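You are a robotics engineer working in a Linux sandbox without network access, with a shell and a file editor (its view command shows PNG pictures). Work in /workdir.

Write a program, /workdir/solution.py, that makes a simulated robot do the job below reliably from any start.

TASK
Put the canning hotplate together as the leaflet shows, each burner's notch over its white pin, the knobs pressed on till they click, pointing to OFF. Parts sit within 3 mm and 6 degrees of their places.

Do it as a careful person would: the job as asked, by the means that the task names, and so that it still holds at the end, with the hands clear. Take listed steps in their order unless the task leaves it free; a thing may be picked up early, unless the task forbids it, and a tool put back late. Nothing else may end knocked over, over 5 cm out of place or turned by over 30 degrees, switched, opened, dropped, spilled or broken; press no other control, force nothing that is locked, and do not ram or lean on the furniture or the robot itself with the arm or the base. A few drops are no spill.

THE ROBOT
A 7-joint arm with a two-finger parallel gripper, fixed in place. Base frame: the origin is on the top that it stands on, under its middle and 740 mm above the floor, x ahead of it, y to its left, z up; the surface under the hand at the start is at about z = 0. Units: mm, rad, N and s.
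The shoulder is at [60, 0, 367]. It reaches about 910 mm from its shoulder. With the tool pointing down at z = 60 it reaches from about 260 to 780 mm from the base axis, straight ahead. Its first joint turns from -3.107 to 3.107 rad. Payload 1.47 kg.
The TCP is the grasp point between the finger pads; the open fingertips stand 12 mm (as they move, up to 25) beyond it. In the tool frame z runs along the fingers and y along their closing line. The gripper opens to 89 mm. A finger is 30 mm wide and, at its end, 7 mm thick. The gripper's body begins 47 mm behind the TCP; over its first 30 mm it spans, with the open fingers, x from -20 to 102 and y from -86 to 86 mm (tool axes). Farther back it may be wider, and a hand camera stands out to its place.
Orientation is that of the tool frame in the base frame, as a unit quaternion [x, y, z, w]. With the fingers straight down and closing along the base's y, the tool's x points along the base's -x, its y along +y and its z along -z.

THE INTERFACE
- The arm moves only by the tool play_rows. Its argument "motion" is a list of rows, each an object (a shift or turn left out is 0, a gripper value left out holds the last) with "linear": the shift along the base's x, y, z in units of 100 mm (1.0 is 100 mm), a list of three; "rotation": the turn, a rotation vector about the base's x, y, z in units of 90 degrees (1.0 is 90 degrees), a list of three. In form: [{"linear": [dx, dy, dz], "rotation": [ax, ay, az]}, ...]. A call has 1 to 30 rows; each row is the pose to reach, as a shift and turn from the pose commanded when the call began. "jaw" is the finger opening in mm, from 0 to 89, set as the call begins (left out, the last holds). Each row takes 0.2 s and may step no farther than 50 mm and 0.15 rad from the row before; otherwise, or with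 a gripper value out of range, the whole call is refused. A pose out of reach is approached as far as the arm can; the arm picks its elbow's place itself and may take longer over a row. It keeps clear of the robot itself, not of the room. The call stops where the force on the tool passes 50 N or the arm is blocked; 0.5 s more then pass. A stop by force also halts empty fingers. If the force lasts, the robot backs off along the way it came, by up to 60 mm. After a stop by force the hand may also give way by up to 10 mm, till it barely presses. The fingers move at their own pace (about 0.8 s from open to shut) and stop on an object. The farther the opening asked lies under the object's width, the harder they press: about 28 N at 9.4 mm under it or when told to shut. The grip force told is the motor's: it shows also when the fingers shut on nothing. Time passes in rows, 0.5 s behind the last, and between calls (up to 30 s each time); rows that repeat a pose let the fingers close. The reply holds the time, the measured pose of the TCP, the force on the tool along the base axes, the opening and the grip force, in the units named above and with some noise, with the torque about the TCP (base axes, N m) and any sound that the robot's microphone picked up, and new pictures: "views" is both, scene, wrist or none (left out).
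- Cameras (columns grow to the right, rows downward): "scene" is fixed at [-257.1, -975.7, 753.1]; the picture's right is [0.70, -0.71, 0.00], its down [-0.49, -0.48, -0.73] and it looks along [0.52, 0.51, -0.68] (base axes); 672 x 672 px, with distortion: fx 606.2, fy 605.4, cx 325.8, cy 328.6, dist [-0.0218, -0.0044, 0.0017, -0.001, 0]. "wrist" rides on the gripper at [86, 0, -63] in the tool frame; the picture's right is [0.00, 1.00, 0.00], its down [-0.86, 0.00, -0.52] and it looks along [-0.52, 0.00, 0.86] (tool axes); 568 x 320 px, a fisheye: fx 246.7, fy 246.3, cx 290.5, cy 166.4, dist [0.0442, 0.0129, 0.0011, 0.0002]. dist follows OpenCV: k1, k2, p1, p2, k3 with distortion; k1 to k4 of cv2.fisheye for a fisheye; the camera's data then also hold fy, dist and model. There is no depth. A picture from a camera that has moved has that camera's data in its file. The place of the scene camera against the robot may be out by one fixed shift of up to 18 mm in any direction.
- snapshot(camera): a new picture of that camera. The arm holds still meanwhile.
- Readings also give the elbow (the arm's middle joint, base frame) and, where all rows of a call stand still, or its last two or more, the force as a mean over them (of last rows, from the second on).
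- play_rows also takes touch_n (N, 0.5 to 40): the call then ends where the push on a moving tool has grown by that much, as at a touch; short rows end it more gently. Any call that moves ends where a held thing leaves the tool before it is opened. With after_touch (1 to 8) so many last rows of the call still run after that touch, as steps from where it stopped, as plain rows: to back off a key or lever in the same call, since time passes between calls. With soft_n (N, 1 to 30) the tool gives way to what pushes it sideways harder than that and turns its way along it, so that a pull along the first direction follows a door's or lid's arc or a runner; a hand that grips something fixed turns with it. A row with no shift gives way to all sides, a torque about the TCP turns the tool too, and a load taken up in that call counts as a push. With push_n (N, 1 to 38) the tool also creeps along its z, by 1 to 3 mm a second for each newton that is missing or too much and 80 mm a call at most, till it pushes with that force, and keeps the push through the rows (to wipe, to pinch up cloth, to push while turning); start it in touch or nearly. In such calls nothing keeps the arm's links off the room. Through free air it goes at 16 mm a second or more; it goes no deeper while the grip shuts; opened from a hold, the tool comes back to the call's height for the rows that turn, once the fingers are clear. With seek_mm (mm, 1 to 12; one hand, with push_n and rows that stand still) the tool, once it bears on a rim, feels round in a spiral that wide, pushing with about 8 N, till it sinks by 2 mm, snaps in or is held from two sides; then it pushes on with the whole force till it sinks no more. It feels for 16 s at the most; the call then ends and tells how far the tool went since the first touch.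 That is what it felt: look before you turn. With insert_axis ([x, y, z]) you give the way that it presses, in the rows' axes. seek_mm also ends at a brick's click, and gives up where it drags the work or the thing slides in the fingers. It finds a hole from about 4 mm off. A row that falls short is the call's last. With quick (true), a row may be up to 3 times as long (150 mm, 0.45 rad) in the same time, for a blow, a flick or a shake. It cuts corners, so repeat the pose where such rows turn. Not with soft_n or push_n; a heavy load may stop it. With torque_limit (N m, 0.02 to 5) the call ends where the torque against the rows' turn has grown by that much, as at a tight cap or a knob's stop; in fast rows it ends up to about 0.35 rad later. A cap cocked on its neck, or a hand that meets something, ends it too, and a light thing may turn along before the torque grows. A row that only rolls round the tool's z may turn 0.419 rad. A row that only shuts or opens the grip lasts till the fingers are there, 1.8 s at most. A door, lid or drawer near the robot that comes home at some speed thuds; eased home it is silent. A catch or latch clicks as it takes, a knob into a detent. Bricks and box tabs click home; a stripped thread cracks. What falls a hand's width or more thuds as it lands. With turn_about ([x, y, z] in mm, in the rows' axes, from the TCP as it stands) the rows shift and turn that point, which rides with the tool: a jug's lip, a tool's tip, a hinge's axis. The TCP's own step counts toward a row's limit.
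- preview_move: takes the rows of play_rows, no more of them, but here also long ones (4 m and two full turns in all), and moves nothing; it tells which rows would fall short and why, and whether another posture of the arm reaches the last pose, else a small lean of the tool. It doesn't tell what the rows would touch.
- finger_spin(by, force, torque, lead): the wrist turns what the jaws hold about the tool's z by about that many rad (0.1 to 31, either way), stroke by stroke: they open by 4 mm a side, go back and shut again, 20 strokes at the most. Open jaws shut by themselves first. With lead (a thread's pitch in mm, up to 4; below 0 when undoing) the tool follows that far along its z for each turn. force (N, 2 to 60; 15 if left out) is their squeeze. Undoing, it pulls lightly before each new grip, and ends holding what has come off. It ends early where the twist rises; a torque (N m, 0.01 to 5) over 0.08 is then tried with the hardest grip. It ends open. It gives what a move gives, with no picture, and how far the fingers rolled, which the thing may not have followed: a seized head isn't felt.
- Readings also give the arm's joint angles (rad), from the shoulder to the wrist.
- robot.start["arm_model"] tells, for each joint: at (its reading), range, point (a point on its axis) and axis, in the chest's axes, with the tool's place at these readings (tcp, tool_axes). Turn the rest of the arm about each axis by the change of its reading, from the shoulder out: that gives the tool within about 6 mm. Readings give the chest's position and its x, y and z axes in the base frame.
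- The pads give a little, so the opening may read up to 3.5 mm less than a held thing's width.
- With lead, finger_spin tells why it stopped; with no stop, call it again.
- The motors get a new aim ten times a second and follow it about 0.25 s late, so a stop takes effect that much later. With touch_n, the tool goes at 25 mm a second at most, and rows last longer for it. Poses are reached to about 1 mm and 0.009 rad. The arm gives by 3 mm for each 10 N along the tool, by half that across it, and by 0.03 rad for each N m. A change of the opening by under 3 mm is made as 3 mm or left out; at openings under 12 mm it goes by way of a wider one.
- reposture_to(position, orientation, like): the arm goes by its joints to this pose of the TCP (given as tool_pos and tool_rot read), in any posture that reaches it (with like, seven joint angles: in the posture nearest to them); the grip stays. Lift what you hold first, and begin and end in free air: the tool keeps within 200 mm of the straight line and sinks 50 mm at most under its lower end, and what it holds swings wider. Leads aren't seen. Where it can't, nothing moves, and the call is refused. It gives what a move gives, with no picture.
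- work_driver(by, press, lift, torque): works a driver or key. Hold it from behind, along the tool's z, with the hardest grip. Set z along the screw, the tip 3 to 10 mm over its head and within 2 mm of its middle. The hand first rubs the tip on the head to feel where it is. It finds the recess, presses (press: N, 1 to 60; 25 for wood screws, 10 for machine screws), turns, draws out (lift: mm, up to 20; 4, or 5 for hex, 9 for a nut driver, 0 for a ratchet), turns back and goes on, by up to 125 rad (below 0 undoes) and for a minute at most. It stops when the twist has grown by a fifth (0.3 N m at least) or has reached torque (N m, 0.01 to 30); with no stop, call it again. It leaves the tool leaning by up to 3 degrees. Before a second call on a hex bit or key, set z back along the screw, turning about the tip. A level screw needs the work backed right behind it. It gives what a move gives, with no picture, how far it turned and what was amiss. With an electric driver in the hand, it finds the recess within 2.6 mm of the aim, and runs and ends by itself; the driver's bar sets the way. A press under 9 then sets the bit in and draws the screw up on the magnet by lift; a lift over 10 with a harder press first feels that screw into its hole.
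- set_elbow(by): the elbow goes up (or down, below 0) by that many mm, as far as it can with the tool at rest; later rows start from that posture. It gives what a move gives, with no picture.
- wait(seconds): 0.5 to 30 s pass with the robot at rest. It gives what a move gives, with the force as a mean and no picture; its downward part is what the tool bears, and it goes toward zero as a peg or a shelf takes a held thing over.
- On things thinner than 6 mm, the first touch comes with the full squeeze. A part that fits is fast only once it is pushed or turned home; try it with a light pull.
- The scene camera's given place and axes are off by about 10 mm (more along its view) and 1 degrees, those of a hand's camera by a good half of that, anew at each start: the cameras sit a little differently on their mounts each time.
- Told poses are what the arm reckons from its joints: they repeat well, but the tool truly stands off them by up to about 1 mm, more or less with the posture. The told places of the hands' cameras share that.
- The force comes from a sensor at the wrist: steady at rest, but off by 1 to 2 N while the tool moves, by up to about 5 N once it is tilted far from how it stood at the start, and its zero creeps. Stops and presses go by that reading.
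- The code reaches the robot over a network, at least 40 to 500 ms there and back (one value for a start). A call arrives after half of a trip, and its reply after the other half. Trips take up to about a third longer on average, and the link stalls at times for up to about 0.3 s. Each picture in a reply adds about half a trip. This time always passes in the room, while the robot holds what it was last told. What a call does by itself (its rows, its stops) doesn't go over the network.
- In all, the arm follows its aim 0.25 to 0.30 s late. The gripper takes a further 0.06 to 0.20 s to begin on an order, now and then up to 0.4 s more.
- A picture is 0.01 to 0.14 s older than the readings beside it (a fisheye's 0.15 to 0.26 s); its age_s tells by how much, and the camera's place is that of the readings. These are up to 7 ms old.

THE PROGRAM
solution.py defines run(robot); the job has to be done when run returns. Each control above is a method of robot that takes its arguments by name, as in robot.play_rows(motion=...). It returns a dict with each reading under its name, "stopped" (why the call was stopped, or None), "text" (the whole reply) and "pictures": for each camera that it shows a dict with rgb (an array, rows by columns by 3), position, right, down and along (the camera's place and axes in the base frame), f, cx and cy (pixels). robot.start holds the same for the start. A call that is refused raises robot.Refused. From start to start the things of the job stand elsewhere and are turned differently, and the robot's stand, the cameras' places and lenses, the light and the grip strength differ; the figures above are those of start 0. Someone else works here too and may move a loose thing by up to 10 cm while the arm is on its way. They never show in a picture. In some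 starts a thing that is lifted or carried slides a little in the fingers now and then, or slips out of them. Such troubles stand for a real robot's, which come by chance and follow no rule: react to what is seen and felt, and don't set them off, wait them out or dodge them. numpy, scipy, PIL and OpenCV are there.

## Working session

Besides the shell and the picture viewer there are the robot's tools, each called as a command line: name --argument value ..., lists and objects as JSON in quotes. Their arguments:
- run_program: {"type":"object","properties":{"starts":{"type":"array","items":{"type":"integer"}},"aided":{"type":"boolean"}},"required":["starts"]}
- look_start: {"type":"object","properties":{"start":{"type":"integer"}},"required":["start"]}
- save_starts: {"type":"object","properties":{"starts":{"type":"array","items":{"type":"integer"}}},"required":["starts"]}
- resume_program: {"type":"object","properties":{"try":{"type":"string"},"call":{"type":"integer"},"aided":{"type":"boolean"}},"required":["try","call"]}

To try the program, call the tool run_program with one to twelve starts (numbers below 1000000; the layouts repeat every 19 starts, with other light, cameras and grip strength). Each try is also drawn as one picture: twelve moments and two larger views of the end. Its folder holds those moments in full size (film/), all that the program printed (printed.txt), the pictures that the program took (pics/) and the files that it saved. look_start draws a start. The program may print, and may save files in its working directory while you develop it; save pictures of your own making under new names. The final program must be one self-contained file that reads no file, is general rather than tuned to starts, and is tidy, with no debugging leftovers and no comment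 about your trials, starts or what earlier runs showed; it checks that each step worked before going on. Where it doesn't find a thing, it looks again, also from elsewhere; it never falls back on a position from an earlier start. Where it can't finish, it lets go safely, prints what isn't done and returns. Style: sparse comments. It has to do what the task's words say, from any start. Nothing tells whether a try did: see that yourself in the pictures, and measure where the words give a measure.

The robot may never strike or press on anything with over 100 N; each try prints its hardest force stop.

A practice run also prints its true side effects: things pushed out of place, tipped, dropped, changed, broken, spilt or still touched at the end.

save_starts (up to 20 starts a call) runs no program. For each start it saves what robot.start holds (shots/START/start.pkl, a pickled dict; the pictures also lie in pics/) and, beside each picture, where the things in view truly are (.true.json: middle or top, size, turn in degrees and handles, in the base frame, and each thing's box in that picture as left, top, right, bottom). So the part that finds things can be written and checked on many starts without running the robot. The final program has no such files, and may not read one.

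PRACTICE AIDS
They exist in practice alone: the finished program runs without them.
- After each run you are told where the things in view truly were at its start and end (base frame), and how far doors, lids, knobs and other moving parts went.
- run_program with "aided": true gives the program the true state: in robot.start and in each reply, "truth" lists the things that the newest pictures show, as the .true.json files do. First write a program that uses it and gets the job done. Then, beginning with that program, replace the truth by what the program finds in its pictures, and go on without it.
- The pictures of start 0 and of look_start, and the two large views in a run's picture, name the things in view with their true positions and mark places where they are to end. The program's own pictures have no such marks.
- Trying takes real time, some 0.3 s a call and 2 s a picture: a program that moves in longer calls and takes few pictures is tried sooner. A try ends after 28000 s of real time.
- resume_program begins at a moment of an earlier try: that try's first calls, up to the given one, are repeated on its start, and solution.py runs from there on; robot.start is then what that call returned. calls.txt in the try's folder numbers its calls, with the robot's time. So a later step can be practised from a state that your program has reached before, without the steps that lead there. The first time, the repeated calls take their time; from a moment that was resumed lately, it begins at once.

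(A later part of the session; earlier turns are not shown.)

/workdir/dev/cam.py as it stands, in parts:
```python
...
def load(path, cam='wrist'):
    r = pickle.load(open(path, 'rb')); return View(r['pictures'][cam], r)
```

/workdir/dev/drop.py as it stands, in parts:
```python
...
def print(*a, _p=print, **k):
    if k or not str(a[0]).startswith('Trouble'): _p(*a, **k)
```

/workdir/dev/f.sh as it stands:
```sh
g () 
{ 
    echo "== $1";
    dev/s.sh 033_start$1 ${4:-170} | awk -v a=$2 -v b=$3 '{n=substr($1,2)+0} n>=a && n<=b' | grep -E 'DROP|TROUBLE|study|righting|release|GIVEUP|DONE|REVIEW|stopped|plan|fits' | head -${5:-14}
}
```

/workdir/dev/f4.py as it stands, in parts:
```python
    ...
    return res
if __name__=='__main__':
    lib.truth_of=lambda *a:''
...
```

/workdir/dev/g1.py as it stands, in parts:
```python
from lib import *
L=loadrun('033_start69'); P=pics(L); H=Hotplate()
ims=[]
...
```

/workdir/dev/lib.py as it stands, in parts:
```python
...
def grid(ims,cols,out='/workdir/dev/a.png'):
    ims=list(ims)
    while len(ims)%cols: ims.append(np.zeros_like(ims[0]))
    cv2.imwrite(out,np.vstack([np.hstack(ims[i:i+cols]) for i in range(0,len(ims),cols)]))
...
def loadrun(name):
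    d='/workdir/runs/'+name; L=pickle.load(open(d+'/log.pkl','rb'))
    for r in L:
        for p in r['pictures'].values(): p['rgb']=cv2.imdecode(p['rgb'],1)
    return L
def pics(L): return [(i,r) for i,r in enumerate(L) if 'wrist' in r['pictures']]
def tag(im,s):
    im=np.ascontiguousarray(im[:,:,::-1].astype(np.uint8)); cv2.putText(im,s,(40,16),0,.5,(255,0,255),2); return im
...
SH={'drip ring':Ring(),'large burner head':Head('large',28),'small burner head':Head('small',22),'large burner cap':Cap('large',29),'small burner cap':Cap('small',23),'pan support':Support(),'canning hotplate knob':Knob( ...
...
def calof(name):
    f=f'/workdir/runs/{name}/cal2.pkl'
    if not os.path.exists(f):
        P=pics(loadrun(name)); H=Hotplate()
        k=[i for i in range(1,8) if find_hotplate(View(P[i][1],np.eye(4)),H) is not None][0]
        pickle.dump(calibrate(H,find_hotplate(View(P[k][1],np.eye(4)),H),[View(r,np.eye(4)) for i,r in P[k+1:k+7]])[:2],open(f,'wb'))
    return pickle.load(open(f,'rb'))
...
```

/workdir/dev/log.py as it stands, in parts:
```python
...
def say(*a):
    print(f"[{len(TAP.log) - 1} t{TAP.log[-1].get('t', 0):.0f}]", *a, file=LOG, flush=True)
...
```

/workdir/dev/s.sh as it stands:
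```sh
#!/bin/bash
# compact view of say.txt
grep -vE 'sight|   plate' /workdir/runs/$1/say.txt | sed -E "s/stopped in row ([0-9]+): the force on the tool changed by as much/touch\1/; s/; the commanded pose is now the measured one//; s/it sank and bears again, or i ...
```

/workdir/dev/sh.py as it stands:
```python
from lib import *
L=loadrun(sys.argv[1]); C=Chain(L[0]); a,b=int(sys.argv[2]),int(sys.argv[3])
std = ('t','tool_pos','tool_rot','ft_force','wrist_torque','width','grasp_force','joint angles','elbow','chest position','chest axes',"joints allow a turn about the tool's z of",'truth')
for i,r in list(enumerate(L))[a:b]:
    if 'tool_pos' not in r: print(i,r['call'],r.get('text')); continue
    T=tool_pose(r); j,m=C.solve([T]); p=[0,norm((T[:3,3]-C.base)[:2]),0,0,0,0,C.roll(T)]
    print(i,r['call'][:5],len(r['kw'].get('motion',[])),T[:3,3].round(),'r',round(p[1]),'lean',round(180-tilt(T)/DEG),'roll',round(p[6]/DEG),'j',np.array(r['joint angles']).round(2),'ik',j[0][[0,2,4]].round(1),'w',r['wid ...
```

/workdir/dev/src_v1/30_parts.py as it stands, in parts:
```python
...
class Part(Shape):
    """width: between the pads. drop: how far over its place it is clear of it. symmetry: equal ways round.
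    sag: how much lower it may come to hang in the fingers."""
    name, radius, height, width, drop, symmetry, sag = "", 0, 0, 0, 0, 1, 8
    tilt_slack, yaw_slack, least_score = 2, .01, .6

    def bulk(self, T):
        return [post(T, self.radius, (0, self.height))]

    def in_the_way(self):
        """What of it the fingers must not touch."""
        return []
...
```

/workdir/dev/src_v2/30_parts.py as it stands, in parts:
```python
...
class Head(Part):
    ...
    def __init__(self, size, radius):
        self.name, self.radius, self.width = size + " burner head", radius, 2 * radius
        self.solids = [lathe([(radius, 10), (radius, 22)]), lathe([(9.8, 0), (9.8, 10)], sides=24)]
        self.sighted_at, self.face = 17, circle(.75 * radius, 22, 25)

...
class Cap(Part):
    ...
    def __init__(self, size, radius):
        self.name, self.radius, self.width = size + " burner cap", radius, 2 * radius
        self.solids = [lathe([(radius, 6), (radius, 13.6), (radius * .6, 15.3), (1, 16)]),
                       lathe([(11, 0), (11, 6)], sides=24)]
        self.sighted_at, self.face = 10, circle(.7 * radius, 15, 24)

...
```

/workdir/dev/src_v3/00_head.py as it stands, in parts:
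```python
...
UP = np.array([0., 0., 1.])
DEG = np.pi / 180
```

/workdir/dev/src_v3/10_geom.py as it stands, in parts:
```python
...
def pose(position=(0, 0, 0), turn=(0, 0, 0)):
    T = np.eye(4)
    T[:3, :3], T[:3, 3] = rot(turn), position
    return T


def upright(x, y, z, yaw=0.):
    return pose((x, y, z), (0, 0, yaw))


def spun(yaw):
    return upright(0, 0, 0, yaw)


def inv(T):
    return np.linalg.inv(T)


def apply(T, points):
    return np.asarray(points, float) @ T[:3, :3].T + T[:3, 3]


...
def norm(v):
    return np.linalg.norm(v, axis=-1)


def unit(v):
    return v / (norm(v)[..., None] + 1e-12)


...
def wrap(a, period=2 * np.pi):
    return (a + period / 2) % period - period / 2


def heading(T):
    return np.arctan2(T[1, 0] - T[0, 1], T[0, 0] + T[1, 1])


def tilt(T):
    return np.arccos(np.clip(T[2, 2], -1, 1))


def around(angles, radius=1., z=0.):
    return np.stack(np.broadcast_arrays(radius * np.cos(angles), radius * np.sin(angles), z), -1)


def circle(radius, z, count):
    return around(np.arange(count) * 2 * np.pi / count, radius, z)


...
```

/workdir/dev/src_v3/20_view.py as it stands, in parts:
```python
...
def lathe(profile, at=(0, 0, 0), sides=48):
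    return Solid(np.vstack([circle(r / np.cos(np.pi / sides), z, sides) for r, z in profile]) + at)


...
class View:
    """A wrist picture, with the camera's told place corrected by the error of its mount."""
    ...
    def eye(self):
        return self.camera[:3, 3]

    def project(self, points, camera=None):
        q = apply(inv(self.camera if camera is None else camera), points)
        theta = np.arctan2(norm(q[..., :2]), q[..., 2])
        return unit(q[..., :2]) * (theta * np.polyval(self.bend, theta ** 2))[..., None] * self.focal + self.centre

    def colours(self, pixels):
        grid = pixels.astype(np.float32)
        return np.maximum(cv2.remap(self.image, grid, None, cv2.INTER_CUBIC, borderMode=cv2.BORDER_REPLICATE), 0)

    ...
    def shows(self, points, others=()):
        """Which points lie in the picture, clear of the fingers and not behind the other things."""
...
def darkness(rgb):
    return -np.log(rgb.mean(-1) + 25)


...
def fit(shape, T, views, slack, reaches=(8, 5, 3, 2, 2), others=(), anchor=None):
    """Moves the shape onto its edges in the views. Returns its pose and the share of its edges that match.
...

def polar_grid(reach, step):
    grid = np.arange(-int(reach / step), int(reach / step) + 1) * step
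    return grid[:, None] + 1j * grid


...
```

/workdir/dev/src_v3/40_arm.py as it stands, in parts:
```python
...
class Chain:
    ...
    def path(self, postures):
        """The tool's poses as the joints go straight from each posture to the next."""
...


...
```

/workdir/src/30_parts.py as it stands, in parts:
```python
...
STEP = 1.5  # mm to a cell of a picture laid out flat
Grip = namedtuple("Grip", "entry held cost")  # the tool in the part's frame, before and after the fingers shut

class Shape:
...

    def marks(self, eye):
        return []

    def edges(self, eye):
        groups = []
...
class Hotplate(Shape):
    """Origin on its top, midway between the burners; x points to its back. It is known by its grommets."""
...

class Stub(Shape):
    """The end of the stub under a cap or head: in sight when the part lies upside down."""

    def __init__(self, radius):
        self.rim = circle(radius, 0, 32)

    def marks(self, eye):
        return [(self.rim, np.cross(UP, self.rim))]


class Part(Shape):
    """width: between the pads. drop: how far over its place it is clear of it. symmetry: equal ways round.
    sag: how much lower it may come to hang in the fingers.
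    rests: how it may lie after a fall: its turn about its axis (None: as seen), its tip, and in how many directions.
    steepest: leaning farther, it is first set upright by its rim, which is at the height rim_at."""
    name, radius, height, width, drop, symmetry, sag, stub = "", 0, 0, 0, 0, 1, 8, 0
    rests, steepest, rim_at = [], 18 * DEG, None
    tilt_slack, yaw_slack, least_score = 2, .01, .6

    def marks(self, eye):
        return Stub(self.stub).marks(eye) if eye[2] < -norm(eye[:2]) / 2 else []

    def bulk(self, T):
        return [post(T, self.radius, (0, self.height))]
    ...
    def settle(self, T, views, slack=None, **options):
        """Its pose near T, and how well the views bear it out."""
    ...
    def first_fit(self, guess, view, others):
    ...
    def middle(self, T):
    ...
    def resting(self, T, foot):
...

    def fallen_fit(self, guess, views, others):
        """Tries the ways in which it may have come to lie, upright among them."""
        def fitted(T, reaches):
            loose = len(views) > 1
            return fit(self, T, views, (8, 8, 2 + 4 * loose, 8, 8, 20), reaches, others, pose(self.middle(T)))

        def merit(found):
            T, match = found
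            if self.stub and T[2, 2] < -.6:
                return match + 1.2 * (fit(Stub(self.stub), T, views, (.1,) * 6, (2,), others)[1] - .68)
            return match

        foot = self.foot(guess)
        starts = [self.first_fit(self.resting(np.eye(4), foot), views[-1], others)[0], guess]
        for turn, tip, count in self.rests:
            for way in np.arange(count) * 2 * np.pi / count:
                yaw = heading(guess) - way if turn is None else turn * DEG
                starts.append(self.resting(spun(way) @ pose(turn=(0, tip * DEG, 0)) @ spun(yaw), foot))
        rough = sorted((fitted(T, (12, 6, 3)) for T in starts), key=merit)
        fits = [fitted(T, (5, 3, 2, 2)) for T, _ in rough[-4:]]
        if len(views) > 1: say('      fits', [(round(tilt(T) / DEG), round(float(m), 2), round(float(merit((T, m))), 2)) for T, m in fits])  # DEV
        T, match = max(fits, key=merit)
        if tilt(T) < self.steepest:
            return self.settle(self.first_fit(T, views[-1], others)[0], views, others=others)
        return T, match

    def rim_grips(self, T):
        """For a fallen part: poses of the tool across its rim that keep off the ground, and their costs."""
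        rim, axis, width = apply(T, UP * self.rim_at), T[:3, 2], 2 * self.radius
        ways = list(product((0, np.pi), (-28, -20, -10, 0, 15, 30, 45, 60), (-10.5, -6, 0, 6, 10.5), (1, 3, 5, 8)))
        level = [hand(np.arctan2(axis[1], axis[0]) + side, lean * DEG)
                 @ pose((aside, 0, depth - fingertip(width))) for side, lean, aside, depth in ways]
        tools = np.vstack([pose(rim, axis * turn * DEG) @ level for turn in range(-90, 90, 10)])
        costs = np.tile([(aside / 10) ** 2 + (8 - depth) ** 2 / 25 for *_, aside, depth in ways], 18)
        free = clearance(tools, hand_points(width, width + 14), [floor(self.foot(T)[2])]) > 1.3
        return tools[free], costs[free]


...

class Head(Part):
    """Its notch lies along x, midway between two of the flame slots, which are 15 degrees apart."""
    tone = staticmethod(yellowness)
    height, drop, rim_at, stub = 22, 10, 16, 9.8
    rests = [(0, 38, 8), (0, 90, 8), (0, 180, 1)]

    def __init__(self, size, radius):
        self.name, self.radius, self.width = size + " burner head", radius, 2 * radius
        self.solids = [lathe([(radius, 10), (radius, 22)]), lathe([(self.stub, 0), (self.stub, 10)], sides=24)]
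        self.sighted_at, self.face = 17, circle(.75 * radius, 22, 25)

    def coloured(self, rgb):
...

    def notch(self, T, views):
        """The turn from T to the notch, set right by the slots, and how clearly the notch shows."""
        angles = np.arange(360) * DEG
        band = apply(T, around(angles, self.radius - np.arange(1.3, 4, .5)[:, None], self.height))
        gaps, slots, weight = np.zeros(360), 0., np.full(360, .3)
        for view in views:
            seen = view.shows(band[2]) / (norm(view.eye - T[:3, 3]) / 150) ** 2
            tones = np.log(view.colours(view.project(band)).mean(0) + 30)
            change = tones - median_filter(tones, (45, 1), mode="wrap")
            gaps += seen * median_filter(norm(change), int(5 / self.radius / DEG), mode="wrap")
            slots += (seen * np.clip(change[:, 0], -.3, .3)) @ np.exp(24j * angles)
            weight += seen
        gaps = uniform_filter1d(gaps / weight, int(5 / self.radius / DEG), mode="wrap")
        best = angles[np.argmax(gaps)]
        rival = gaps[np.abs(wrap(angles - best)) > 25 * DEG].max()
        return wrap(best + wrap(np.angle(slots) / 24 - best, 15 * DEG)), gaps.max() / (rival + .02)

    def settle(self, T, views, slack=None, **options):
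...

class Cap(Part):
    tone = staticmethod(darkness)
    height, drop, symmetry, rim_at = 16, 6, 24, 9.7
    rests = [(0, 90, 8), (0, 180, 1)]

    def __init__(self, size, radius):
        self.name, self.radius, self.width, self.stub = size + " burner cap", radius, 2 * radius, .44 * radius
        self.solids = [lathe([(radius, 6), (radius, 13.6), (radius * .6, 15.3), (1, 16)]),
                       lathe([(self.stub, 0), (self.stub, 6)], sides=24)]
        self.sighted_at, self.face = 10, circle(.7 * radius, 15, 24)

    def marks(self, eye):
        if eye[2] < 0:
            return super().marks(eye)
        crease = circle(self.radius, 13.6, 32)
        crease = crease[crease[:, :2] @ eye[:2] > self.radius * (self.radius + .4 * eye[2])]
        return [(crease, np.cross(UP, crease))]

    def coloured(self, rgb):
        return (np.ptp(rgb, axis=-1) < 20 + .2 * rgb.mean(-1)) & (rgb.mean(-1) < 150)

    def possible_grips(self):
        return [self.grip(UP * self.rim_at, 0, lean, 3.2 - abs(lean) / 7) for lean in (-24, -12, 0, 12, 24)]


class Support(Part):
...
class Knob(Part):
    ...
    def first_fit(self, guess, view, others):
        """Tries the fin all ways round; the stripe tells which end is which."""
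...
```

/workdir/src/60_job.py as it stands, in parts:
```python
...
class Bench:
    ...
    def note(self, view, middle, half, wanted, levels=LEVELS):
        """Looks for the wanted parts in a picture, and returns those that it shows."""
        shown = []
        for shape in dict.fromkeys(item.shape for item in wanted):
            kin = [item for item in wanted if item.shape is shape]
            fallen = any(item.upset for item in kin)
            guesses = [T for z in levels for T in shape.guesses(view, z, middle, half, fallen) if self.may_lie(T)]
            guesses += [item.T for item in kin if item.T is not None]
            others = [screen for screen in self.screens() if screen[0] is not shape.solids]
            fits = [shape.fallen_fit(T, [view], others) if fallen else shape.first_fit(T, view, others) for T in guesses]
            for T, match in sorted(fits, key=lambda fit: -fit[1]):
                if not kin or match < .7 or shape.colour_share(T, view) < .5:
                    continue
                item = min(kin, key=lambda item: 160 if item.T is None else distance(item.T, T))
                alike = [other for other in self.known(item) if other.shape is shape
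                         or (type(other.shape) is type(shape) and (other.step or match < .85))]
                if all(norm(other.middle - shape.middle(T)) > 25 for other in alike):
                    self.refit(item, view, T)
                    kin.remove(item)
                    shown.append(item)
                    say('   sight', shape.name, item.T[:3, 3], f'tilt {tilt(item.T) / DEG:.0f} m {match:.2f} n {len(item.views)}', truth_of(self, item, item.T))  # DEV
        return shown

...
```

```bash
cd /workdir; . dev/f.sh; cat dev/t10.py | head -40; cd dev; python3 sh.py 033_start67 484 491 | cut -c1-260; cd ..; g 68 205 552 170 30;  g 71 230 482 170 26
```

```text
# offline planner test on all layouts, from the true poses
from lib import *
import lib, json, time
def say(*a):
    if '-v' in sys.argv: print('     ',*a)
    elif a[0]=='plan': OUT.append(a[2].split()[1]+'/'+str(a[-1]))
    else: OUT.append('!'+str(a[0]))
lib.say=say
class R:
    class Refused(Exception): pass
    def set(s,q):
        T=s.C.forward(np.array([q]))[0][0]
        s.r={'tool_pos':T[:3,3],'tool_rot':Rotation.from_matrix(T[:3,:3]).as_quat(),'joint angles':np.array(q),'width':s.w,'stopped':None,'t':0,'text':''}; return s.r
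    def reposture_to(s,position,orientation,like):
        s.n+=1; p=s.C.path([np.array(s.r['joint angles']),np.array(like)])[:,:3,3]; u=unit(p[-1]-p[0]); d=p-p[0]
        s.side=max(s.side,norm(d-(d@u)[:,None]*u).max()); s.sink=max(s.sink,min(p[0,2],p[-1,2])-p[:,2].min()); s.top=max(s.top,p[:,2].max())
        return s.set(like)
    def play_rows(s,motion,jaw=None,**k):
        if jaw is not None: s.w=jaw
        T=tool_pose(s.r); row=motion[-1]
        if row and (np.any(row['linear']) or np.any(row['rotation'])):
            T[:3,3]+=np.array(row['linear'])*100; T[:3,:3]=rot(np.array(row['rotation'])*np.pi/2)@T[:3,:3]; q=np.array(s.r['joint angles'])
            for k in range(30):
                now,p,a=[v[0] for v in s.C.forward(q[None])]
                q=q+.3*np.linalg.pinv(np.c_[np.cross(a,now[:3,3]-p)/300,a].T)@np.r_[(T-now)[:3,3]/300,rotvec(T@inv(now))]
            return s.set(q)
        return s.set(s.r['joint angles'])
def setup(s):
    r=R(); r.start=r.r=pickle.load(open(f'/workdir/shots/{s}/start.pkl','rb')); r.C=Chain(r.start); r.w=89; r.n=r.side=r.sink=r.top=0
    steps=[(x.shape,x.place) for x in leaflet_steps()]; F=Fitter(Arm(r),[sh for sh,_ in steps]); F.view=lambda **k: F.arm.hold(**k)
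    tr=json.load(open(f'/workdir/shots/{s}/pics/000_scene.true.json'))['things']
    hp=[t for t in tr if t['name']=='canning hotplate'][0]
    F.arm.glide(raised(F.arm.tool, max(0, 335 - F.arm.tool[2, 3])), 40)
    F.look(r.C.base+around(-45*DEG if s!=4 else 45*DEG,440,60),400,0,24*DEG); OUT.append(f'first({r.n},{r.side:.0f},{r.sink:.0f})')
    F.plate=upright(*hp['centre'][:2],58,(hp['yaw']+90)*DEG)@pose((19.7,0,0))
    for span,roll,lean in ((260, 0, 24), (200, 105, 24), (260, 90, -26), (260, 0, -26), (200, -75, 24), (260, -120, -26)):
        F.look(F.plate[:3,3],span,roll*DEG,lean*DEG)
    for it in F.items:
        c=[t for t in tr if it.shape.name in t['name']]; t=max(c,key=lambda t:t['centre'][1]); tr.remove(t)
        it.T=upright(*t['centre'][:2],t['centre'][2]-it.shape.height/2,(t['yaw']+(-90 if 'head' in t['name'] else 90))*DEG)
484 play_ 1 [ 154. -593.   41.] r 601 lean 14 roll -169 j [-1.55  0.83  0.11  1.78  0.28  0.42  2.62] ik [-1.6  0.2  0.2] w 33.6 [0.1, 0.3, 0.0] ['mean force: [0.0, 0.14, -0.05]']
485 play_ 4 [ 155. -593.   56.] r 601 lean 14 roll -169 j [-1.54  0.79  0.1   1.79  0.29  0.44  2.63] ik [-1.6  0.2  0.2] w 33.6 [-0.1, 0.0, -0.6] []
486 repos 0 [ 155. -593.   81.] r 601 lean 14 roll -169 j [-1.53  0.73  0.09  1.81  0.29  0.49  2.64] ik [-1.6  0.1  0.2] w 33.6 [-0.2, 0.3, -1.1] []
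487 play_ 30 [ 122. -743.   65.] r 746 lean 46 roll -62 j [-1.52  1.12 -0.05  1.51 -0.39 -0.31  1.46] ik [-1.6  0.1 -0.1] w 33.6 [0.1, -0.1, -0.5] []
488 play_ 20 [ 146. -753.   84.] r 757 lean 72 roll 9 j [-1.19  1.52 -0.66  1.3  -0.17 -0.94  0.75] ik [-1.6  0.1 -0.3] w 33.6 [0.0, -0.4, 0.1] []
489 repos 0 [ 134. -741.   38.] r 744 lean 72 roll 9 j [-1.38  1.54 -0.34  1.24 -0.2  -0.94  0.41] ik [-1.6  0.1 -0.3] w 33.6 [0.1, 0.1, -0.5] ['the wrist leant on something, up to 44 N', 'stops so far: 1', 'stopped: the arm was blocked; the commanded pose is 
490 play_ 3 [ 135. -740.   53.] r 744 lean 72 roll 9 j [-1.36  1.49 -0.34  1.3  -0.21 -0.95  0.42] ik [-1.6  0.1 -0.3] w 33.6 [0.2, -0.4, -0.3] ['stops so far: 1']
== 68
[205 t421] DONE small burner head right 3
[209 t427] plan large burner cap cost 1.2 = 0.0 + 0.6 + 0.6 rolls 149 137 lean 0
[222 t451] DROP large burner cap [293.4 -240.4 112.1] [([289.0, -245.0, 84.0], 0)]
[222 t451] TROUBLE the large burner cap slipped out of the fingers
[233 t469] REVIEW FAILED large burner head
[304 t632] TROUBLE the large burner head was not found
[366 t770] TROUBLE the large burner head was not found
[429 t912] TROUBLE the large burner head was not found
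[491 t1058] TROUBLE the large burner head was not found
[491 t1058] GIVEUP large burner head left
[494 t1065] plan small burner cap cost 0.7 = 0.0 + 0.0 + 0.7 rolls -43 -44 lean 0
[505 t1083] DROP small burner cap [316.4 -468.8 116.2] [([290.0, -535.0, 9.0], 6)]
[505 t1083] TROUBLE the small burner cap slipped out of the fingers
[519 t1114] fits [(108, 0.3, 0.3), (104, 0.35, 0.35), (85, 0.37, 0.37), (89, 0.45, 0.45)]
[519 t1114] study small burner cap [275.6 -234.6 75.4] tilt 89 m 0.45 ERR [-15.1 292.5 66.5] tilt 6
[519 t1114] TROUBLE it is not clear how the small burner cap lies
[528 t1139] fits [(108, 0.43, 0.43), (86, 0.35, 0.35), (95, 0.39, 0.39), (73, 0.51, 0.51)]
[528 t1139] study small burner cap [272.7 -236. 79.4] tilt 73 m 0.51 ERR [-15.2 291.7 72.8] tilt 6
[528 t1139] no righting [274.8 -243.3 81.8] 1520 0 1104 0.0
[528 t1139] TROUBLE there is no way to set the small burner cap upright
[534 t1155] fits [(108, 0.28, 0.28), (58, 0.35, 0.35), (90, 0.36, 0.36), (102, 0.42, 0.42)]
[534 t1155] study small burner cap [289.4 -251.6 73.] tilt 102 m 0.42 ERR [-8.3 282.6 62.3] tilt 6
[534 t1155] TROUBLE it is not clear how the small burner cap lies
[543 t1179] fits [(156, 0.53, 0.19), (95, 0.37, 0.37), (86, 0.36, 0.36), (20, 0.19, 0.19)]
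[543 t1179] study small burner cap [282.7 -245.5 90.6] tilt 95 m 0.37 ERR [-15.2 288.4 80.9] tilt 6
[543 t1179] TROUBLE it is not clear how the small burner cap lies
[552 t1202] fits [(93, 0.33, 0.33), (84, 0.39, 0.39), (15, 0.41, 0.41), (160, 0.52, 0.9)]
[552 t1202] study small burner cap [279.8 -244.9 78.] tilt 160 m 0.52 ERR [-9.7 287.4 61.5] tilt 6
[552 t1202] no righting [280.3 -247.6 70.5] 940 0 717 0.0
[552 t1202] TROUBLE there is no way to set the small burner cap upright
== 71
[230 t496] DONE large burner cap left 2
[233 t501] plan small burner cap cost 1.0 = 0.0 + 0.4 + 0.6 rolls -76 -74 lean 0
[246 t526] DROP small burner cap [388.3 -564.4 117.5] [([348.0, -543.0, 16.0], 180)]
[246 t526] TROUBLE the small burner cap slipped out of the fingers
[266 t568] fits [(88, 0.21, 0.21), (176, 0.74, 0.57), (0, 0.88, 0.88), (1, 0.86, 0.86)]
[266 t568] study small burner cap [347.8 -543.7 4.4] tilt 0 m 0.88 ERR [-0.2 -0.8 -3.6] tilt 180
[266 t568] plan small burner cap cost 0.6 = 0.0 + 0.0 + 0.6 rolls -22 -29 lean 0
[288 t606] TROUBLE the small burner cap would not go home
[313 t650] fits [(90, 0.21, 0.21), (176, 0.66, 0.37), (176, 0.68, 0.46), (1, 0.89, 0.89)]
[313 t650] study small burner cap [348.1 -542.9 4.4] tilt 1 m 0.90 ERR [0. 0. -3.6] tilt 180
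[313 t650] plan small burner cap cost 0.6 = 0.0 + 0.0 + 0.6 rolls -34 -29 lean 0
[335 t689] TROUBLE the small burner cap would not go home
[358 t733] fits [(88, 0.25, 0.25), (176, 0.74, 0.59), (176, 0.75, 0.64), (0, 0.86, 0.86)]
[358 t733] study small burner cap [348.1 -543.1 4.4] tilt 0 m 0.84 ERR [0. -0.1 -3.6] tilt 180
[358 t733] plan small burner cap cost 0.6 = 0.0 + 0.0 + 0.6 rolls -32 -29 lean 0
[380 t772] TROUBLE the small burner cap would not go home
[403 t813] fits [(87, 0.26, 0.26), (175, 0.77, 0.7), (175, 0.75, 0.71), (1, 0.85, 0.85)]
[403 t813] study small burner cap [348.2 -544. 4.] tilt 1 m 0.88 ERR [0.1 -0. -4.] tilt 180
[403 t813] plan small burner cap cost 0.6 = 0.0 + 0.0 + 0.6 rolls -26 -29 lean 0
[425 t852] TROUBLE the small burner cap would not go home
[448 t894] fits [(92, 0.29, 0.29), (176, 0.76, 0.66), (176, 0.76, 0.64), (1, 0.88, 0.88)]
[448 t894] study small burner cap [347.8 -545.1 4.3] tilt 0 m 0.86 ERR [0.8 -0.1 -3.7] tilt 180
[448 t894] plan small burner cap cost 0.6 = 0.0 + 0.0 + 0.6 rolls -25 -29 lean 0
[470 t933] TROUBLE the small burner cap would not go home
[482 t954] GIVEUP small burner cap right
```

```bash
cd /workdir; awk '{n=substr($1,2)+0} n>=258 && n<=320' runs/033_start72/say.txt | grep -v 'plate\|SWING' | cut -c1-170 | head -14; . dev/f.sh; g 71 141 182; cd dev; cat > g3.py <<'E'
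from lib import *
import lib
lib.say=lambda *a: None
def crop(v,c,half=45,size=220,label=''):
    p=v.project(np.array([c],float))[0]; h=half*250/norm(v.eye-c); k=size/(2*h)
    im=cv2.warpAffine(v.image,np.array([[k,0,size/2-k*p[0]],[0,k,size/2-k*p[1]]]),(size,size),flags=cv2.INTER_CUBIC)
    im=np.ascontiguousarray((255*(np.clip(im,0,255)/255)**.75).astype(np.uint8)[:,:,::-1]); cv2.putText(im,label,(4,14),0,.45,(255,0,255),1); return im
if __name__=='__main__':
  ims=[]
  for run,n,c in [('033_start69',129,(344,-410,19)),('033_start69',453,(236,206,19)),('033_start71',266,(348,-543,16)),('033_start69',522,(188,-577,16))]:
    L=loadrun(run); plate,mount=calof(run)
    for i,r in [(i,r) for i,r in pics(L) if i<=n][-3:]: ims.append(crop(View(r,mount),np.array(c,float),label=f'{run[-2:]} {i}'))
  grid(ims,6)
E
python3 g3.py
```

```text
[258 t532] DROP small burner cap [ 355.9 -518.9  115.2] [([475.0, -617.0, 8.0], 180)]
[258 t532] TROUBLE the small burner cap slipped out of the fingers
[263 t538] sits large burner cap m 0.76 [ 0.2  0.4  0.6  0.7  0.7 -0. ] ERR [-0.7  0.2  0.4] tilt 0
[265 t541] sits small burner head m 0.95 [-0.2  0.9  0.   0.8 -0.7 -0.4] ERR [-1.2  0.2 -0.2] tilt 0 yaw -0.8
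[267 t545]    sight small burner cap [ 469.2 -612.3   30.5] tilt 174 m 0.93 n 1 ERR [-5.2  4.2 14.5] tilt 180
[273 t559]    sight small burner cap [ 477.2 -616.5   20.5] tilt 130 m 0.79 n 1 ERR [-3.8  1.4  7.3] tilt 180
[273 t559] NO ROUTE
[274 t562] NO ROUTE
[275 t564] NO ROUTE
[282 t580]    sight small burner cap [ 475.3 -616.6   23.5] tilt 176 m 0.90 n 1 ERR [-0.2  0.5  7.5] tilt 180
[290 t595]    sight small burner cap [ 471.6 -615.     0.3] tilt 24 m 0.81 n 1 ERR [-0.3  1.  -0.4] tilt 180
[293 t602] TROUBLE the small burner cap was not found
[295 t606]    sight small burner cap [ 477.8 -615.4   26.8] tilt 128 m 0.76 n 1 ERR [-3.3  0.  13.9] tilt 180
[301 t618]    sight small burner cap [ 477.4 -617.8   27.6] tilt 128 m 0.77 n 1 ERR [-3.1  2.3 14.6] tilt 180
== 71
[141 t312] DONE large burner head left 2
[144 t317] plan small burner head cost 2.3 = 1.2 + 0.0 + 0.9 rolls 2 60 lean 12
[154 t339] DROP small burner head [330.8 -296.8 111.2] [([343.0, -347.0, 72.0], 170)]
[154 t339] TROUBLE the small burner head slipped out of the fingers
[168 t369] fits [(9, 0.88, 0.88), (10, 0.85, 0.85), (9, 0.86, 0.86), (10, 0.88, 0.88)]
[168 t369] study small burner head [346.1 -349. 52.2] tilt 10 m 0.85 ERR [1.3 -1.3 -9.] tilt 170 yaw -179.7
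[168 t369] plan small burner head cost 1.9 = 1.0 + 0.6 + 0.2 rolls -80 -119 lean 0
[182 t397] DONE small burner head right 2
```

View /workdir/dev/a.png

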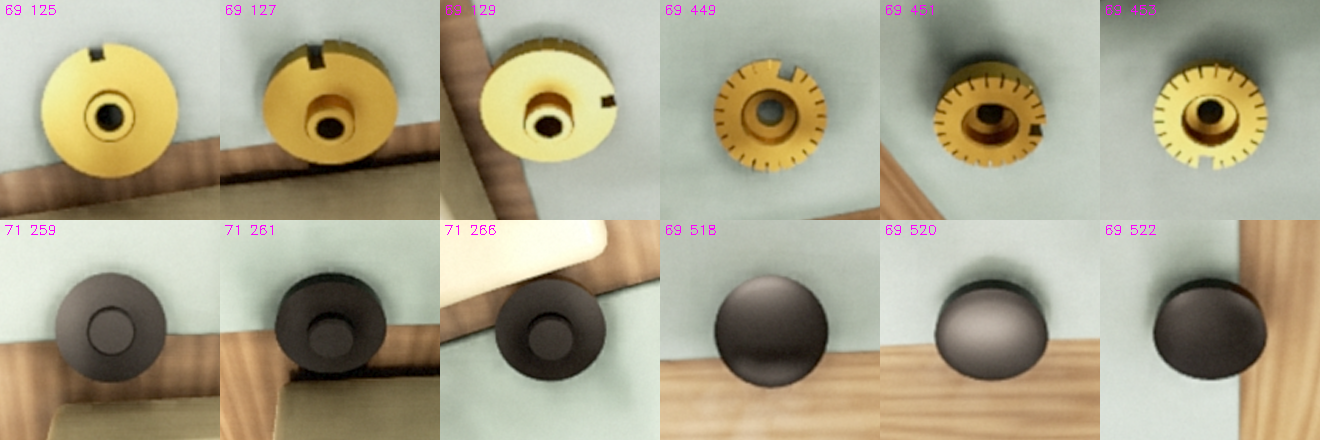

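```bash
cd /workdir/dev; cat > g4.py <<'E'
# collect study cases for heads and caps
from lib import *
import re
cases=[]
for name in sorted(os.listdir('/workdir/runs')):
    f=f'/workdir/runs/{name}/say.txt'
    if name[:3]<'026' or not os.path.exists(f) or not os.path.exists(f'/workdir/runs/{name}/log.pkl'): continue
    rows=[re.match(r'\[(\d+) t\d+\] study (\w+ burner \w+) \[(.*?)\] tilt (\d+) m (\S+) ERR \[(.*?)\] tilt (\d+)',l) for l in open(f)]
    rows=[m for m in rows if m]
    if not rows: continue
    try: L=loadrun(name); plate,mount=calof(name)
    except Exception as e: print(name,e); continue
    last=None
    for m in rows:
        n=int(m[1]); err=np.array(m[6].split(),float); p=np.array(m[3].split(),float)
        if norm(err)>15: continue
        t=min([t for t in L[n]['truth'] if m[2] in t['name']],key=lambda t:norm(t['centre']-p))
        key=(m[2],tuple(np.round(np.array(t['centre'])/10)),t['tilt'])
        if key==last and len(cases)%2: continue
        last=key
        cases.append(dict(run=name,n=n,name=m[2],truth=t,mount=mount,plate=plate,replies=[{k:r[k] for k in ('pictures','tool_pos','tool_rot','width')} for i,r in pics(L) if i<=n][-3:],was=int(m[4])))
pickle.dump(cases,open('cases.pkl','wb')); print(len(cases),[(c['name'][0]+c['name'][-4:],c['truth']['tilt']) for c in cases])
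E
python3 g4.py; cat > g5.py <<'E'
from g3 import *
L=loadrun('033_start72'); plate,mount=calof('033_start72')
grid([cv2.resize(tag(View(r,mount).image,str(i)),None,fx=.75,fy=.75) for i,r in pics(L) if 266<=i<=293][:9],3)
E
python3 g5.py
```

```text
50 [('shead', 38), ('shead', 0), ('lhead', 0), ('shead', 0), ('l cap', 0), ('s cap', 0), ('s cap', 0), ('lhead', 0), ('shead', 90), ('lhead', 0), ('shead', 90), ('shead', 0), ('shead', 48), ('shead', 0), ('lhead', 0), ('l cap', 0), ('s cap', 180), ('s cap', 90), ('s cap', 0), ('lhead', 0), ('shead', 0), ('l cap', 180), ('l cap', 0), ('s cap', 0), ('lhead', 6), ('shead', 0), ('shead', 0), ('lhead', 180), ('lhead', 180), ('lhead', 180), ('lhead', 180), ('shead', 38), ('shead', 0), ('s cap', 168), ('s cap', 0), ('lhead', 15), ('shead', 0), ('l cap', 15), ('s cap', 0), ('lhead', 0), ('shead', 170), ('l cap', 17), ('s cap', 180), ('lhead', 0), ('shead', 37), ('shead', 0), ('lhead', 11), ('shead', 14), ('l cap', 0), ('s cap', 0)]
```

View /workdir/dev/a.png

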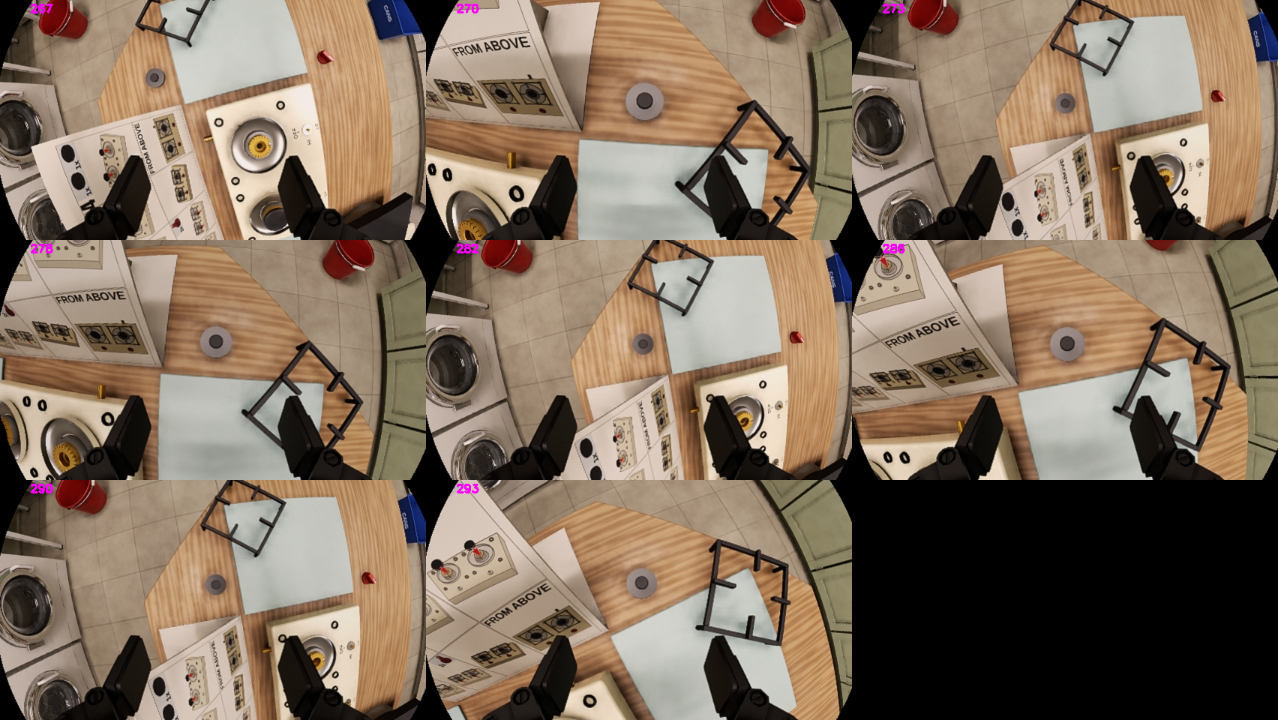

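```bash
cd /workdir; python3 - <<'E'
def sub(f, a, b):
    s=open(f).read(); assert s.count(a)==1, (f,a); open(f,'w').write(s.replace(a,b))
P='src/30_parts.py'; J='src/60_job.py'
sub('src/20_view.py','return -np.log(rgb.mean(-1) + 25)','return -np.log(rgb.max(-1) + 25)')
s=open(P).read()
a=s.index('class Stub(Shape)'); b=s.index('class Part(Shape)')
s=s[:a]+s[b:]
s=s.replace('''    def marks(self, eye):
        return Stub(self.stub).marks(eye) if eye[2] < -norm(eye[:2]) / 2 else []

''','')
s=s.replace('''drop, symmetry, sag, stub = "", 0, 0, 0, 0, 1, 8, 0''','''drop, symmetry, sag = "", 0, 0, 0, 0, 1, 8''')
a=s.index('    def fallen_fit'); b=s.index('    def rim_grips')
s=s[:a]+'''    def way_up(self, T, views):
        return T

    def fallen_fit(self, guess, views, others):
        """Tries the ways in which it may have come to lie, upright among them."""
        def fitted(T, reaches):
            return fit(self, T, views, (8, 8, 2 * len(views), 8, 8, 20), reaches, others, pose(self.middle(T)))

        foot = self.foot(guess)
        starts = [self.first_fit(self.resting(np.eye(4), foot), views[-1], others)[0], guess]
        for turn, tip, count in self.rests:
            for way in np.arange(count) * 2 * np.pi / count:
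                yaw = heading(guess) - way if turn is None else turn * DEG
                starts.append(self.resting(spun(way) @ pose(turn=(0, tip * DEG, 0)) @ spun(yaw), foot))
        rough = sorted((fitted(T, (12, 6, 3)) for T in starts), key=match_of)
        T, match = max((fitted(T, (5, 3, 2, 2)) for T, _ in rough[-4:]), key=match_of)
        T = self.way_up(T, views)
        if tilt(T) < self.steepest:
            return self.settle(self.first_fit(T, views[-1], others)[0], views, others=others)
        return fitted(T, (3, 2))[0], match

'''+s[b:]
s=s.replace('''class Head(Part):''','''class Disc(Part):
    """A head or cap. Its outline is much the same upside down, so its face has to tell which way up it is."""

    def way_up(self, T, views):
        over = T @ pose(UP * 2 * self.rim_at, (np.pi, 0, 0))
        sides = [(unit(apply(inv(T), view.eye) - UP * self.rim_at)[2], view) for view in views]
        votes = [side * self.topness(T if side > 0 else over, view) for side, view in sides if abs(side) > .6]
        say('      votes', self.name, round(tilt(T) / DEG), np.round(votes, 2).tolist())  # DEV
        return over if sum(votes) < 0 else T


class Head(Disc):''')
s=s.replace('class Cap(Part):','class Cap(Disc):')
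s=s.replace('height, drop, rim_at, stub = 22, 10, 16, 9.8','height, drop, rim_at = 22, 10, 16')
s=s.replace('lathe([(self.stub, 0), (self.stub, 10)], sides=24)','lathe([(9.8, 0), (9.8, 10)], sides=24)')
a=s.index('    def notch(self'); b=s.index('        gaps = uniform_filter1d(gaps / weight')
s=s[:a]+'''    def rim(self, T, view):
        """For each degree round its top: whether it is in sight and how it stands out. Also the phasor of the slots."""
        band = apply(T, around(DEGREES, self.radius - np.arange(1.3, 4, .5)[:, None], self.height))
        tones, seen = np.log(view.colours(view.project(band)).mean(0) + 30), view.shows(band[2])
        change = tones - median_filter(tones, (45, 1), mode="wrap")
        return seen, norm(change), (seen * np.clip(change[:, 0], -.3, .3)) @ np.exp(24j * DEGREES)

    def topness(self, T, view):
        seen, _, slots = self.rim(T, view)
        return np.log((abs(slots) + .1) / (.012 * seen.sum() + .1))

    def notch(self, T, views):
        """The turn from T to the notch, set right by the slots, and how clearly the notch shows."""
        gaps, slots, weight = np.zeros(360), 0., np.full(360, .3)
        for view in views:
            seen, change, phasor = self.rim(T, view)
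            nearness = (150 / norm(view.eye - T[:3, 3])) ** 2
            gaps += nearness * seen * median_filter(change, int(5 / self.radius / DEG), mode="wrap")
            slots += nearness * phasor
            weight += nearness * seen
'''+s[b:]
s=s.replace('''        best = angles[np.argmax(gaps)]
        rival = gaps[np.abs(wrap(angles - best)) > 25 * DEG].max()''','''        best = DEGREES[np.argmax(gaps)]
        rival = gaps[np.abs(wrap(DEGREES - best)) > 25 * DEG].max()''')
s=s.replace('''self.name, self.radius, self.width, self.stub = size + " burner cap", radius, 2 * radius, .44 * radius''','''self.name, self.radius, self.width = size + " burner cap", radius, 2 * radius''')
s=s.replace('lathe([(self.stub, 0), (self.stub, 6)], sides=24)','lathe([(.44 * radius, 0), (.44 * radius, 6)], sides=24)')
s=s.replace('''        if eye[2] < 0:
            return super().marks(eye)
        crease = circle(self.radius, 13.6, 32)
        crease = crease[crease[:, :2] @ eye[:2] > self.radius * (self.radius + .4 * eye[2])]
        return [(crease, np.cross(UP, crease))]
''','''        crease = circle(self.radius, 13.6, 32)
        crease = crease[crease[:, :2] @ eye[:2] > self.radius * (self.radius + .4 * eye[2])]
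        return [(crease, np.cross(UP, crease))] if eye[2] > 0 else []

    def topness(self, T, view):
        """Its top is smooth, while the stub under it shows as a circle."""
        rays = apply(T, around(DEGREES[::10, None], np.arange(0, .8 * self.radius, .5), 13.6))
        tones = uniform_filter1d(np.log(view.colours(view.project(rays)).mean(-1) + 30), 2, axis=0, mode="wrap")
        kinks = np.abs(tones[:, 6:] + tones[:, :-6] - 2 * tones[:, 3:-3]).max(1)
        return np.log(.1 / (np.median(kinks) + .01))
''')
s=s.replace('Grip = namedtuple(','DEGREES = np.arange(360) * DEG\nGrip = namedtuple(')
open(P,'w').write(s)
sub('src/20_view.py','def polar_grid','def match_of(found):\n    return found[1]\n\n\ndef polar_grid')
sub(J,'sorted(fits, key=lambda fit: -fit[1])','sorted(fits, key=match_of, reverse=True)')
E
cd dev; cat > g6.py <<'E'
from lib import *
import lib
V=[]
lib.say=lambda *a: V.append(a[-2:])
for c in pickle.load(open('cases.pkl','rb')):
    t=c['truth']; sh=SH[c['name']]; views=[View(r,c['mount']) for r in c['replies']]
    z=t['centre'][2]; lev=0 if z<14 else 8 if z<35 else 58
    T,m=sh.fallen_fit(upright(t['centre'][0]+1,t['centre'][1]-1,lev),views,[(Hotplate().body,c['plate'],.97)])
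    e=sh.middle(T)-t['centre']
    print(c['run'][2:3]+c['run'][-2:],c['n'],c['name'][0]+c['name'][-4:],t['tilt'],'->',round(tilt(T)/DEG),f'{m:.2f}',V[-1],f'{norm(e):.1f}','BAD' if abs(tilt(T)/DEG-t['tilt'])>10 else '')
E
time python3 g6.py
```

```text
739 92 shead 38 -> 37 0.95 (37, [0.71]) 1.1 
739 111 shead 0 -> 0 0.89 (1, [0.55, 0.26, 0.27]) 0.3 
153 76 lhead 0 -> 180 0.95 (0, [-0.22, 0.18, -0.01]) 10.5 BAD
153 110 shead 0 -> 1 0.90 (0, [0.58, 0.44, 0.52]) 1.2 
153 150 l cap 0 -> 0 0.98 (179, [-0.77, -0.84, -0.82]) 0.8 
153 192 s cap 0 -> 0 0.98 (0, [0.99, 0.47, 0.79]) 1.2 
153 198 s cap 0 -> 1 0.92 (179, [-0.84, -0.88, -0.55]) 1.3 
154 77 lhead 0 -> 179 0.93 (0, [0.01, -0.08, -0.34]) 10.2 BAD
154 208 shead 90 -> 92 0.72 (88, [-0.08]) 10.1 
155 77 lhead 0 -> 0 0.93 (1, [-0.05, -0.09, 0.28]) 1.2 
155 132 shead 90 -> 89 0.81 (90, [-1.55]) 11.2 
264 86 shead 0 -> 0 0.88 (0, [0.39, 0.15, 0.13]) 1.1 
265 153 shead 48 -> 133 0.35 (44, [-0.91]) 11.1 BAD
265 170 shead 0 -> 1 0.89 (1, [0.22, 0.39, 0.32]) 0.6 
366 129 lhead 0 -> 180 0.93 (0, [0.36, -0.04, -0.59]) 10.4 BAD
366 179 l cap 0 -> 0 0.99 (180, [-0.16, 0.07, -0.25]) 0.7 
366 225 s cap 180 -> 178 0.85 (2, [-2.1, -1.83, -1.71]) 1.3 
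366 250 s cap 90 -> 90 0.82 (90, []) 1.2 
366 270 s cap 0 -> 179 0.98 (179, [0.21, 0.42, 0.34]) 3.7 BAD
367 129 lhead 0 -> 0 0.88 (0, [0.1, 0.37, -0.18]) 1.0 
367 172 shead 0 -> 0 0.92 (1, [0.71, -0.32, 0.02]) 0.3 
367 228 l cap 180 -> 179 0.65 (1, [-1.57, -1.01, -1.51]) 0.5 
367 249 l cap 0 -> 0 0.94 (0, [0.5, 0.32, 0.33]) 0.7 
367 294 s cap 0 -> 1 1.00 (1, [0.75, 0.11, 0.49]) 0.8 
368 132 lhead 6 -> 6 0.83 (6, [0.25, 0.22, 0.01]) 0.9 
368 166 shead 0 -> 1 0.96 (179, [-0.11, -0.5, -0.82]) 0.2 
368 191 shead 0 -> 0 0.85 (0, [0.4, 0.61, -0.02]) 0.8 
369 129 lhead 180 -> 180 0.93 (0, [-2.6, -2.47, -1.74]) 0.9 
369 185 lhead 180 -> 180 0.93 (180, [2.5, 1.63, 1.46]) 0.8 
369 300 lhead 180 -> 179 0.95 (0, [-2.43, -1.81, -2.05]) 0.4 
369 353 lhead 180 -> 180 0.93 (0, [-2.51, -1.73, -1.85]) 0.7 
369 437 shead 38 -> 143 0.94 (37, [0.68, -0.82]) 10.9 BAD
369 453 shead 0 -> 0 0.91 (0, [0.14, 0.33, 0.42]) 0.7 
369 500 s cap 168 -> 168 0.75 (12, [-1.55, -2.26, -1.08]) 0.6 
369 522 s cap 0 -> 0 0.95 (0, [0.02, 0.48, 0.07]) 0.8 
370 107 lhead 15 -> 165 0.92 (15, [-0.55, -0.54, 0.36]) 9.8 BAD
370 150 shead 0 -> 1 0.79 (0, [0.69, 0.8, 0.18]) 1.2 
370 197 l cap 15 -> 15 0.96 (165, [-0.41, 0.18, 0.2]) 1.4 
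370 240 s cap 0 -> 0 0.99 (179, [-0.12, 0.03, -0.04]) 0.6 
371 127 lhead 0 -> 180 0.93 (0, [-0.24, 0.28, -0.33]) 10.6 BAD
371 168 shead 170 -> 170 0.88 (10, [-1.23, -0.83, -1.14]) 1.1 
371 214 l cap 17 -> 17 0.80 (17, [0.2, 0.14, 0.09]) 1.0 
371 266 s cap 180 -> 179 0.87 (1, [-2.09, -1.11, -1.44]) 0.9 
372 139 lhead 0 -> 1 0.84 (1, [0.09, -0.02, 0.17]) 0.7 
372 182 shead 37 -> 144 0.81 (36, [0.01, -0.23]) 10.4 BAD
372 200 shead 0 -> 0 0.96 (179, [-0.15, 0.02, -0.69]) 0.5 
373 113 lhead 11 -> 151 0.57 (32, [-1.25, -1.12]) 11.1 BAD
373 164 shead 14 -> 15 0.89 (14, [0.5, -0.11, 0.46]) 1.1 
373 223 l cap 0 -> 0 0.86 (0, [0.69, 0.34, 0.48]) 1.1 
373 267 s cap 0 -> 0 0.86 (1, [0.69, 0.67, 0.64]) 1.6 
real	0m32.559s
user	0m32.373s
sys	0m0.079s
```

```bash
cd /workdir; python3 - <<'E'
def sub(f, a, b):
    s=open(f).read(); assert s.count(a)==1, (f,a); open(f,'w').write(s.replace(a,b))
P='src/30_parts.py'
sub(P,'''        """For each degree round its top: whether it is in sight and how it stands out. Also the phasor of the slots."""''','''        """For each degree round its top: whether it is in sight, how it stands out, and the phase of the slots."""''')
sub(P,'''return seen, norm(change), (seen * np.clip(change[:, 0], -.3, .3)) @ np.exp(24j * DEGREES)''','''return seen, norm(change), np.clip(change[:, :2].mean(1), -.3, .3) * np.exp(24j * DEGREES)''')
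sub(P,'''        seen, _, slots = self.rim(T, view)
        return np.log((abs(slots) + .1) / (.012 * seen.sum() + .1))''','''        """Only its top has slots."""
        slots = np.abs(uniform_filter1d(self.rim(T, view)[2], 45, mode="wrap"))
        return np.log(np.median(slots) / .008 + .05)''')
sub(P,'''            seen, change, phasor = self.rim(T, view)
            nearness = (150 / norm(view.eye - T[:3, 3])) ** 2
            gaps += nearness * seen * median_filter(change, int(5 / self.radius / DEG), mode="wrap")
            slots += nearness * phasor
            weight += nearness * seen
''','''            seen, change, phases = self.rim(T, view)
            seen = seen / (norm(view.eye - T[:3, 3]) / 150) ** 2
            gaps += seen * median_filter(change, int(5 / self.radius / DEG), mode="wrap")
            slots += seen @ phases
            weight += seen
''')
sub(P,'np.log(.1 / (np.median(kinks) + .01))','np.log(.19 / (np.median(kinks) + .01))')
sub(P,'return over if sum(votes) < 0 else T','return over if sum(votes) < 0 and abs(T[2, 2]) > .5 else T')
E
cd dev; python3 g6.py | awk '{print}' | sort -k3,3 -k4,4n | sed -E 's/^[0-9]+ [0-9]+ //' | paste - - | column -t -s$'\t'
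```

```text
bash: column: command not found
```

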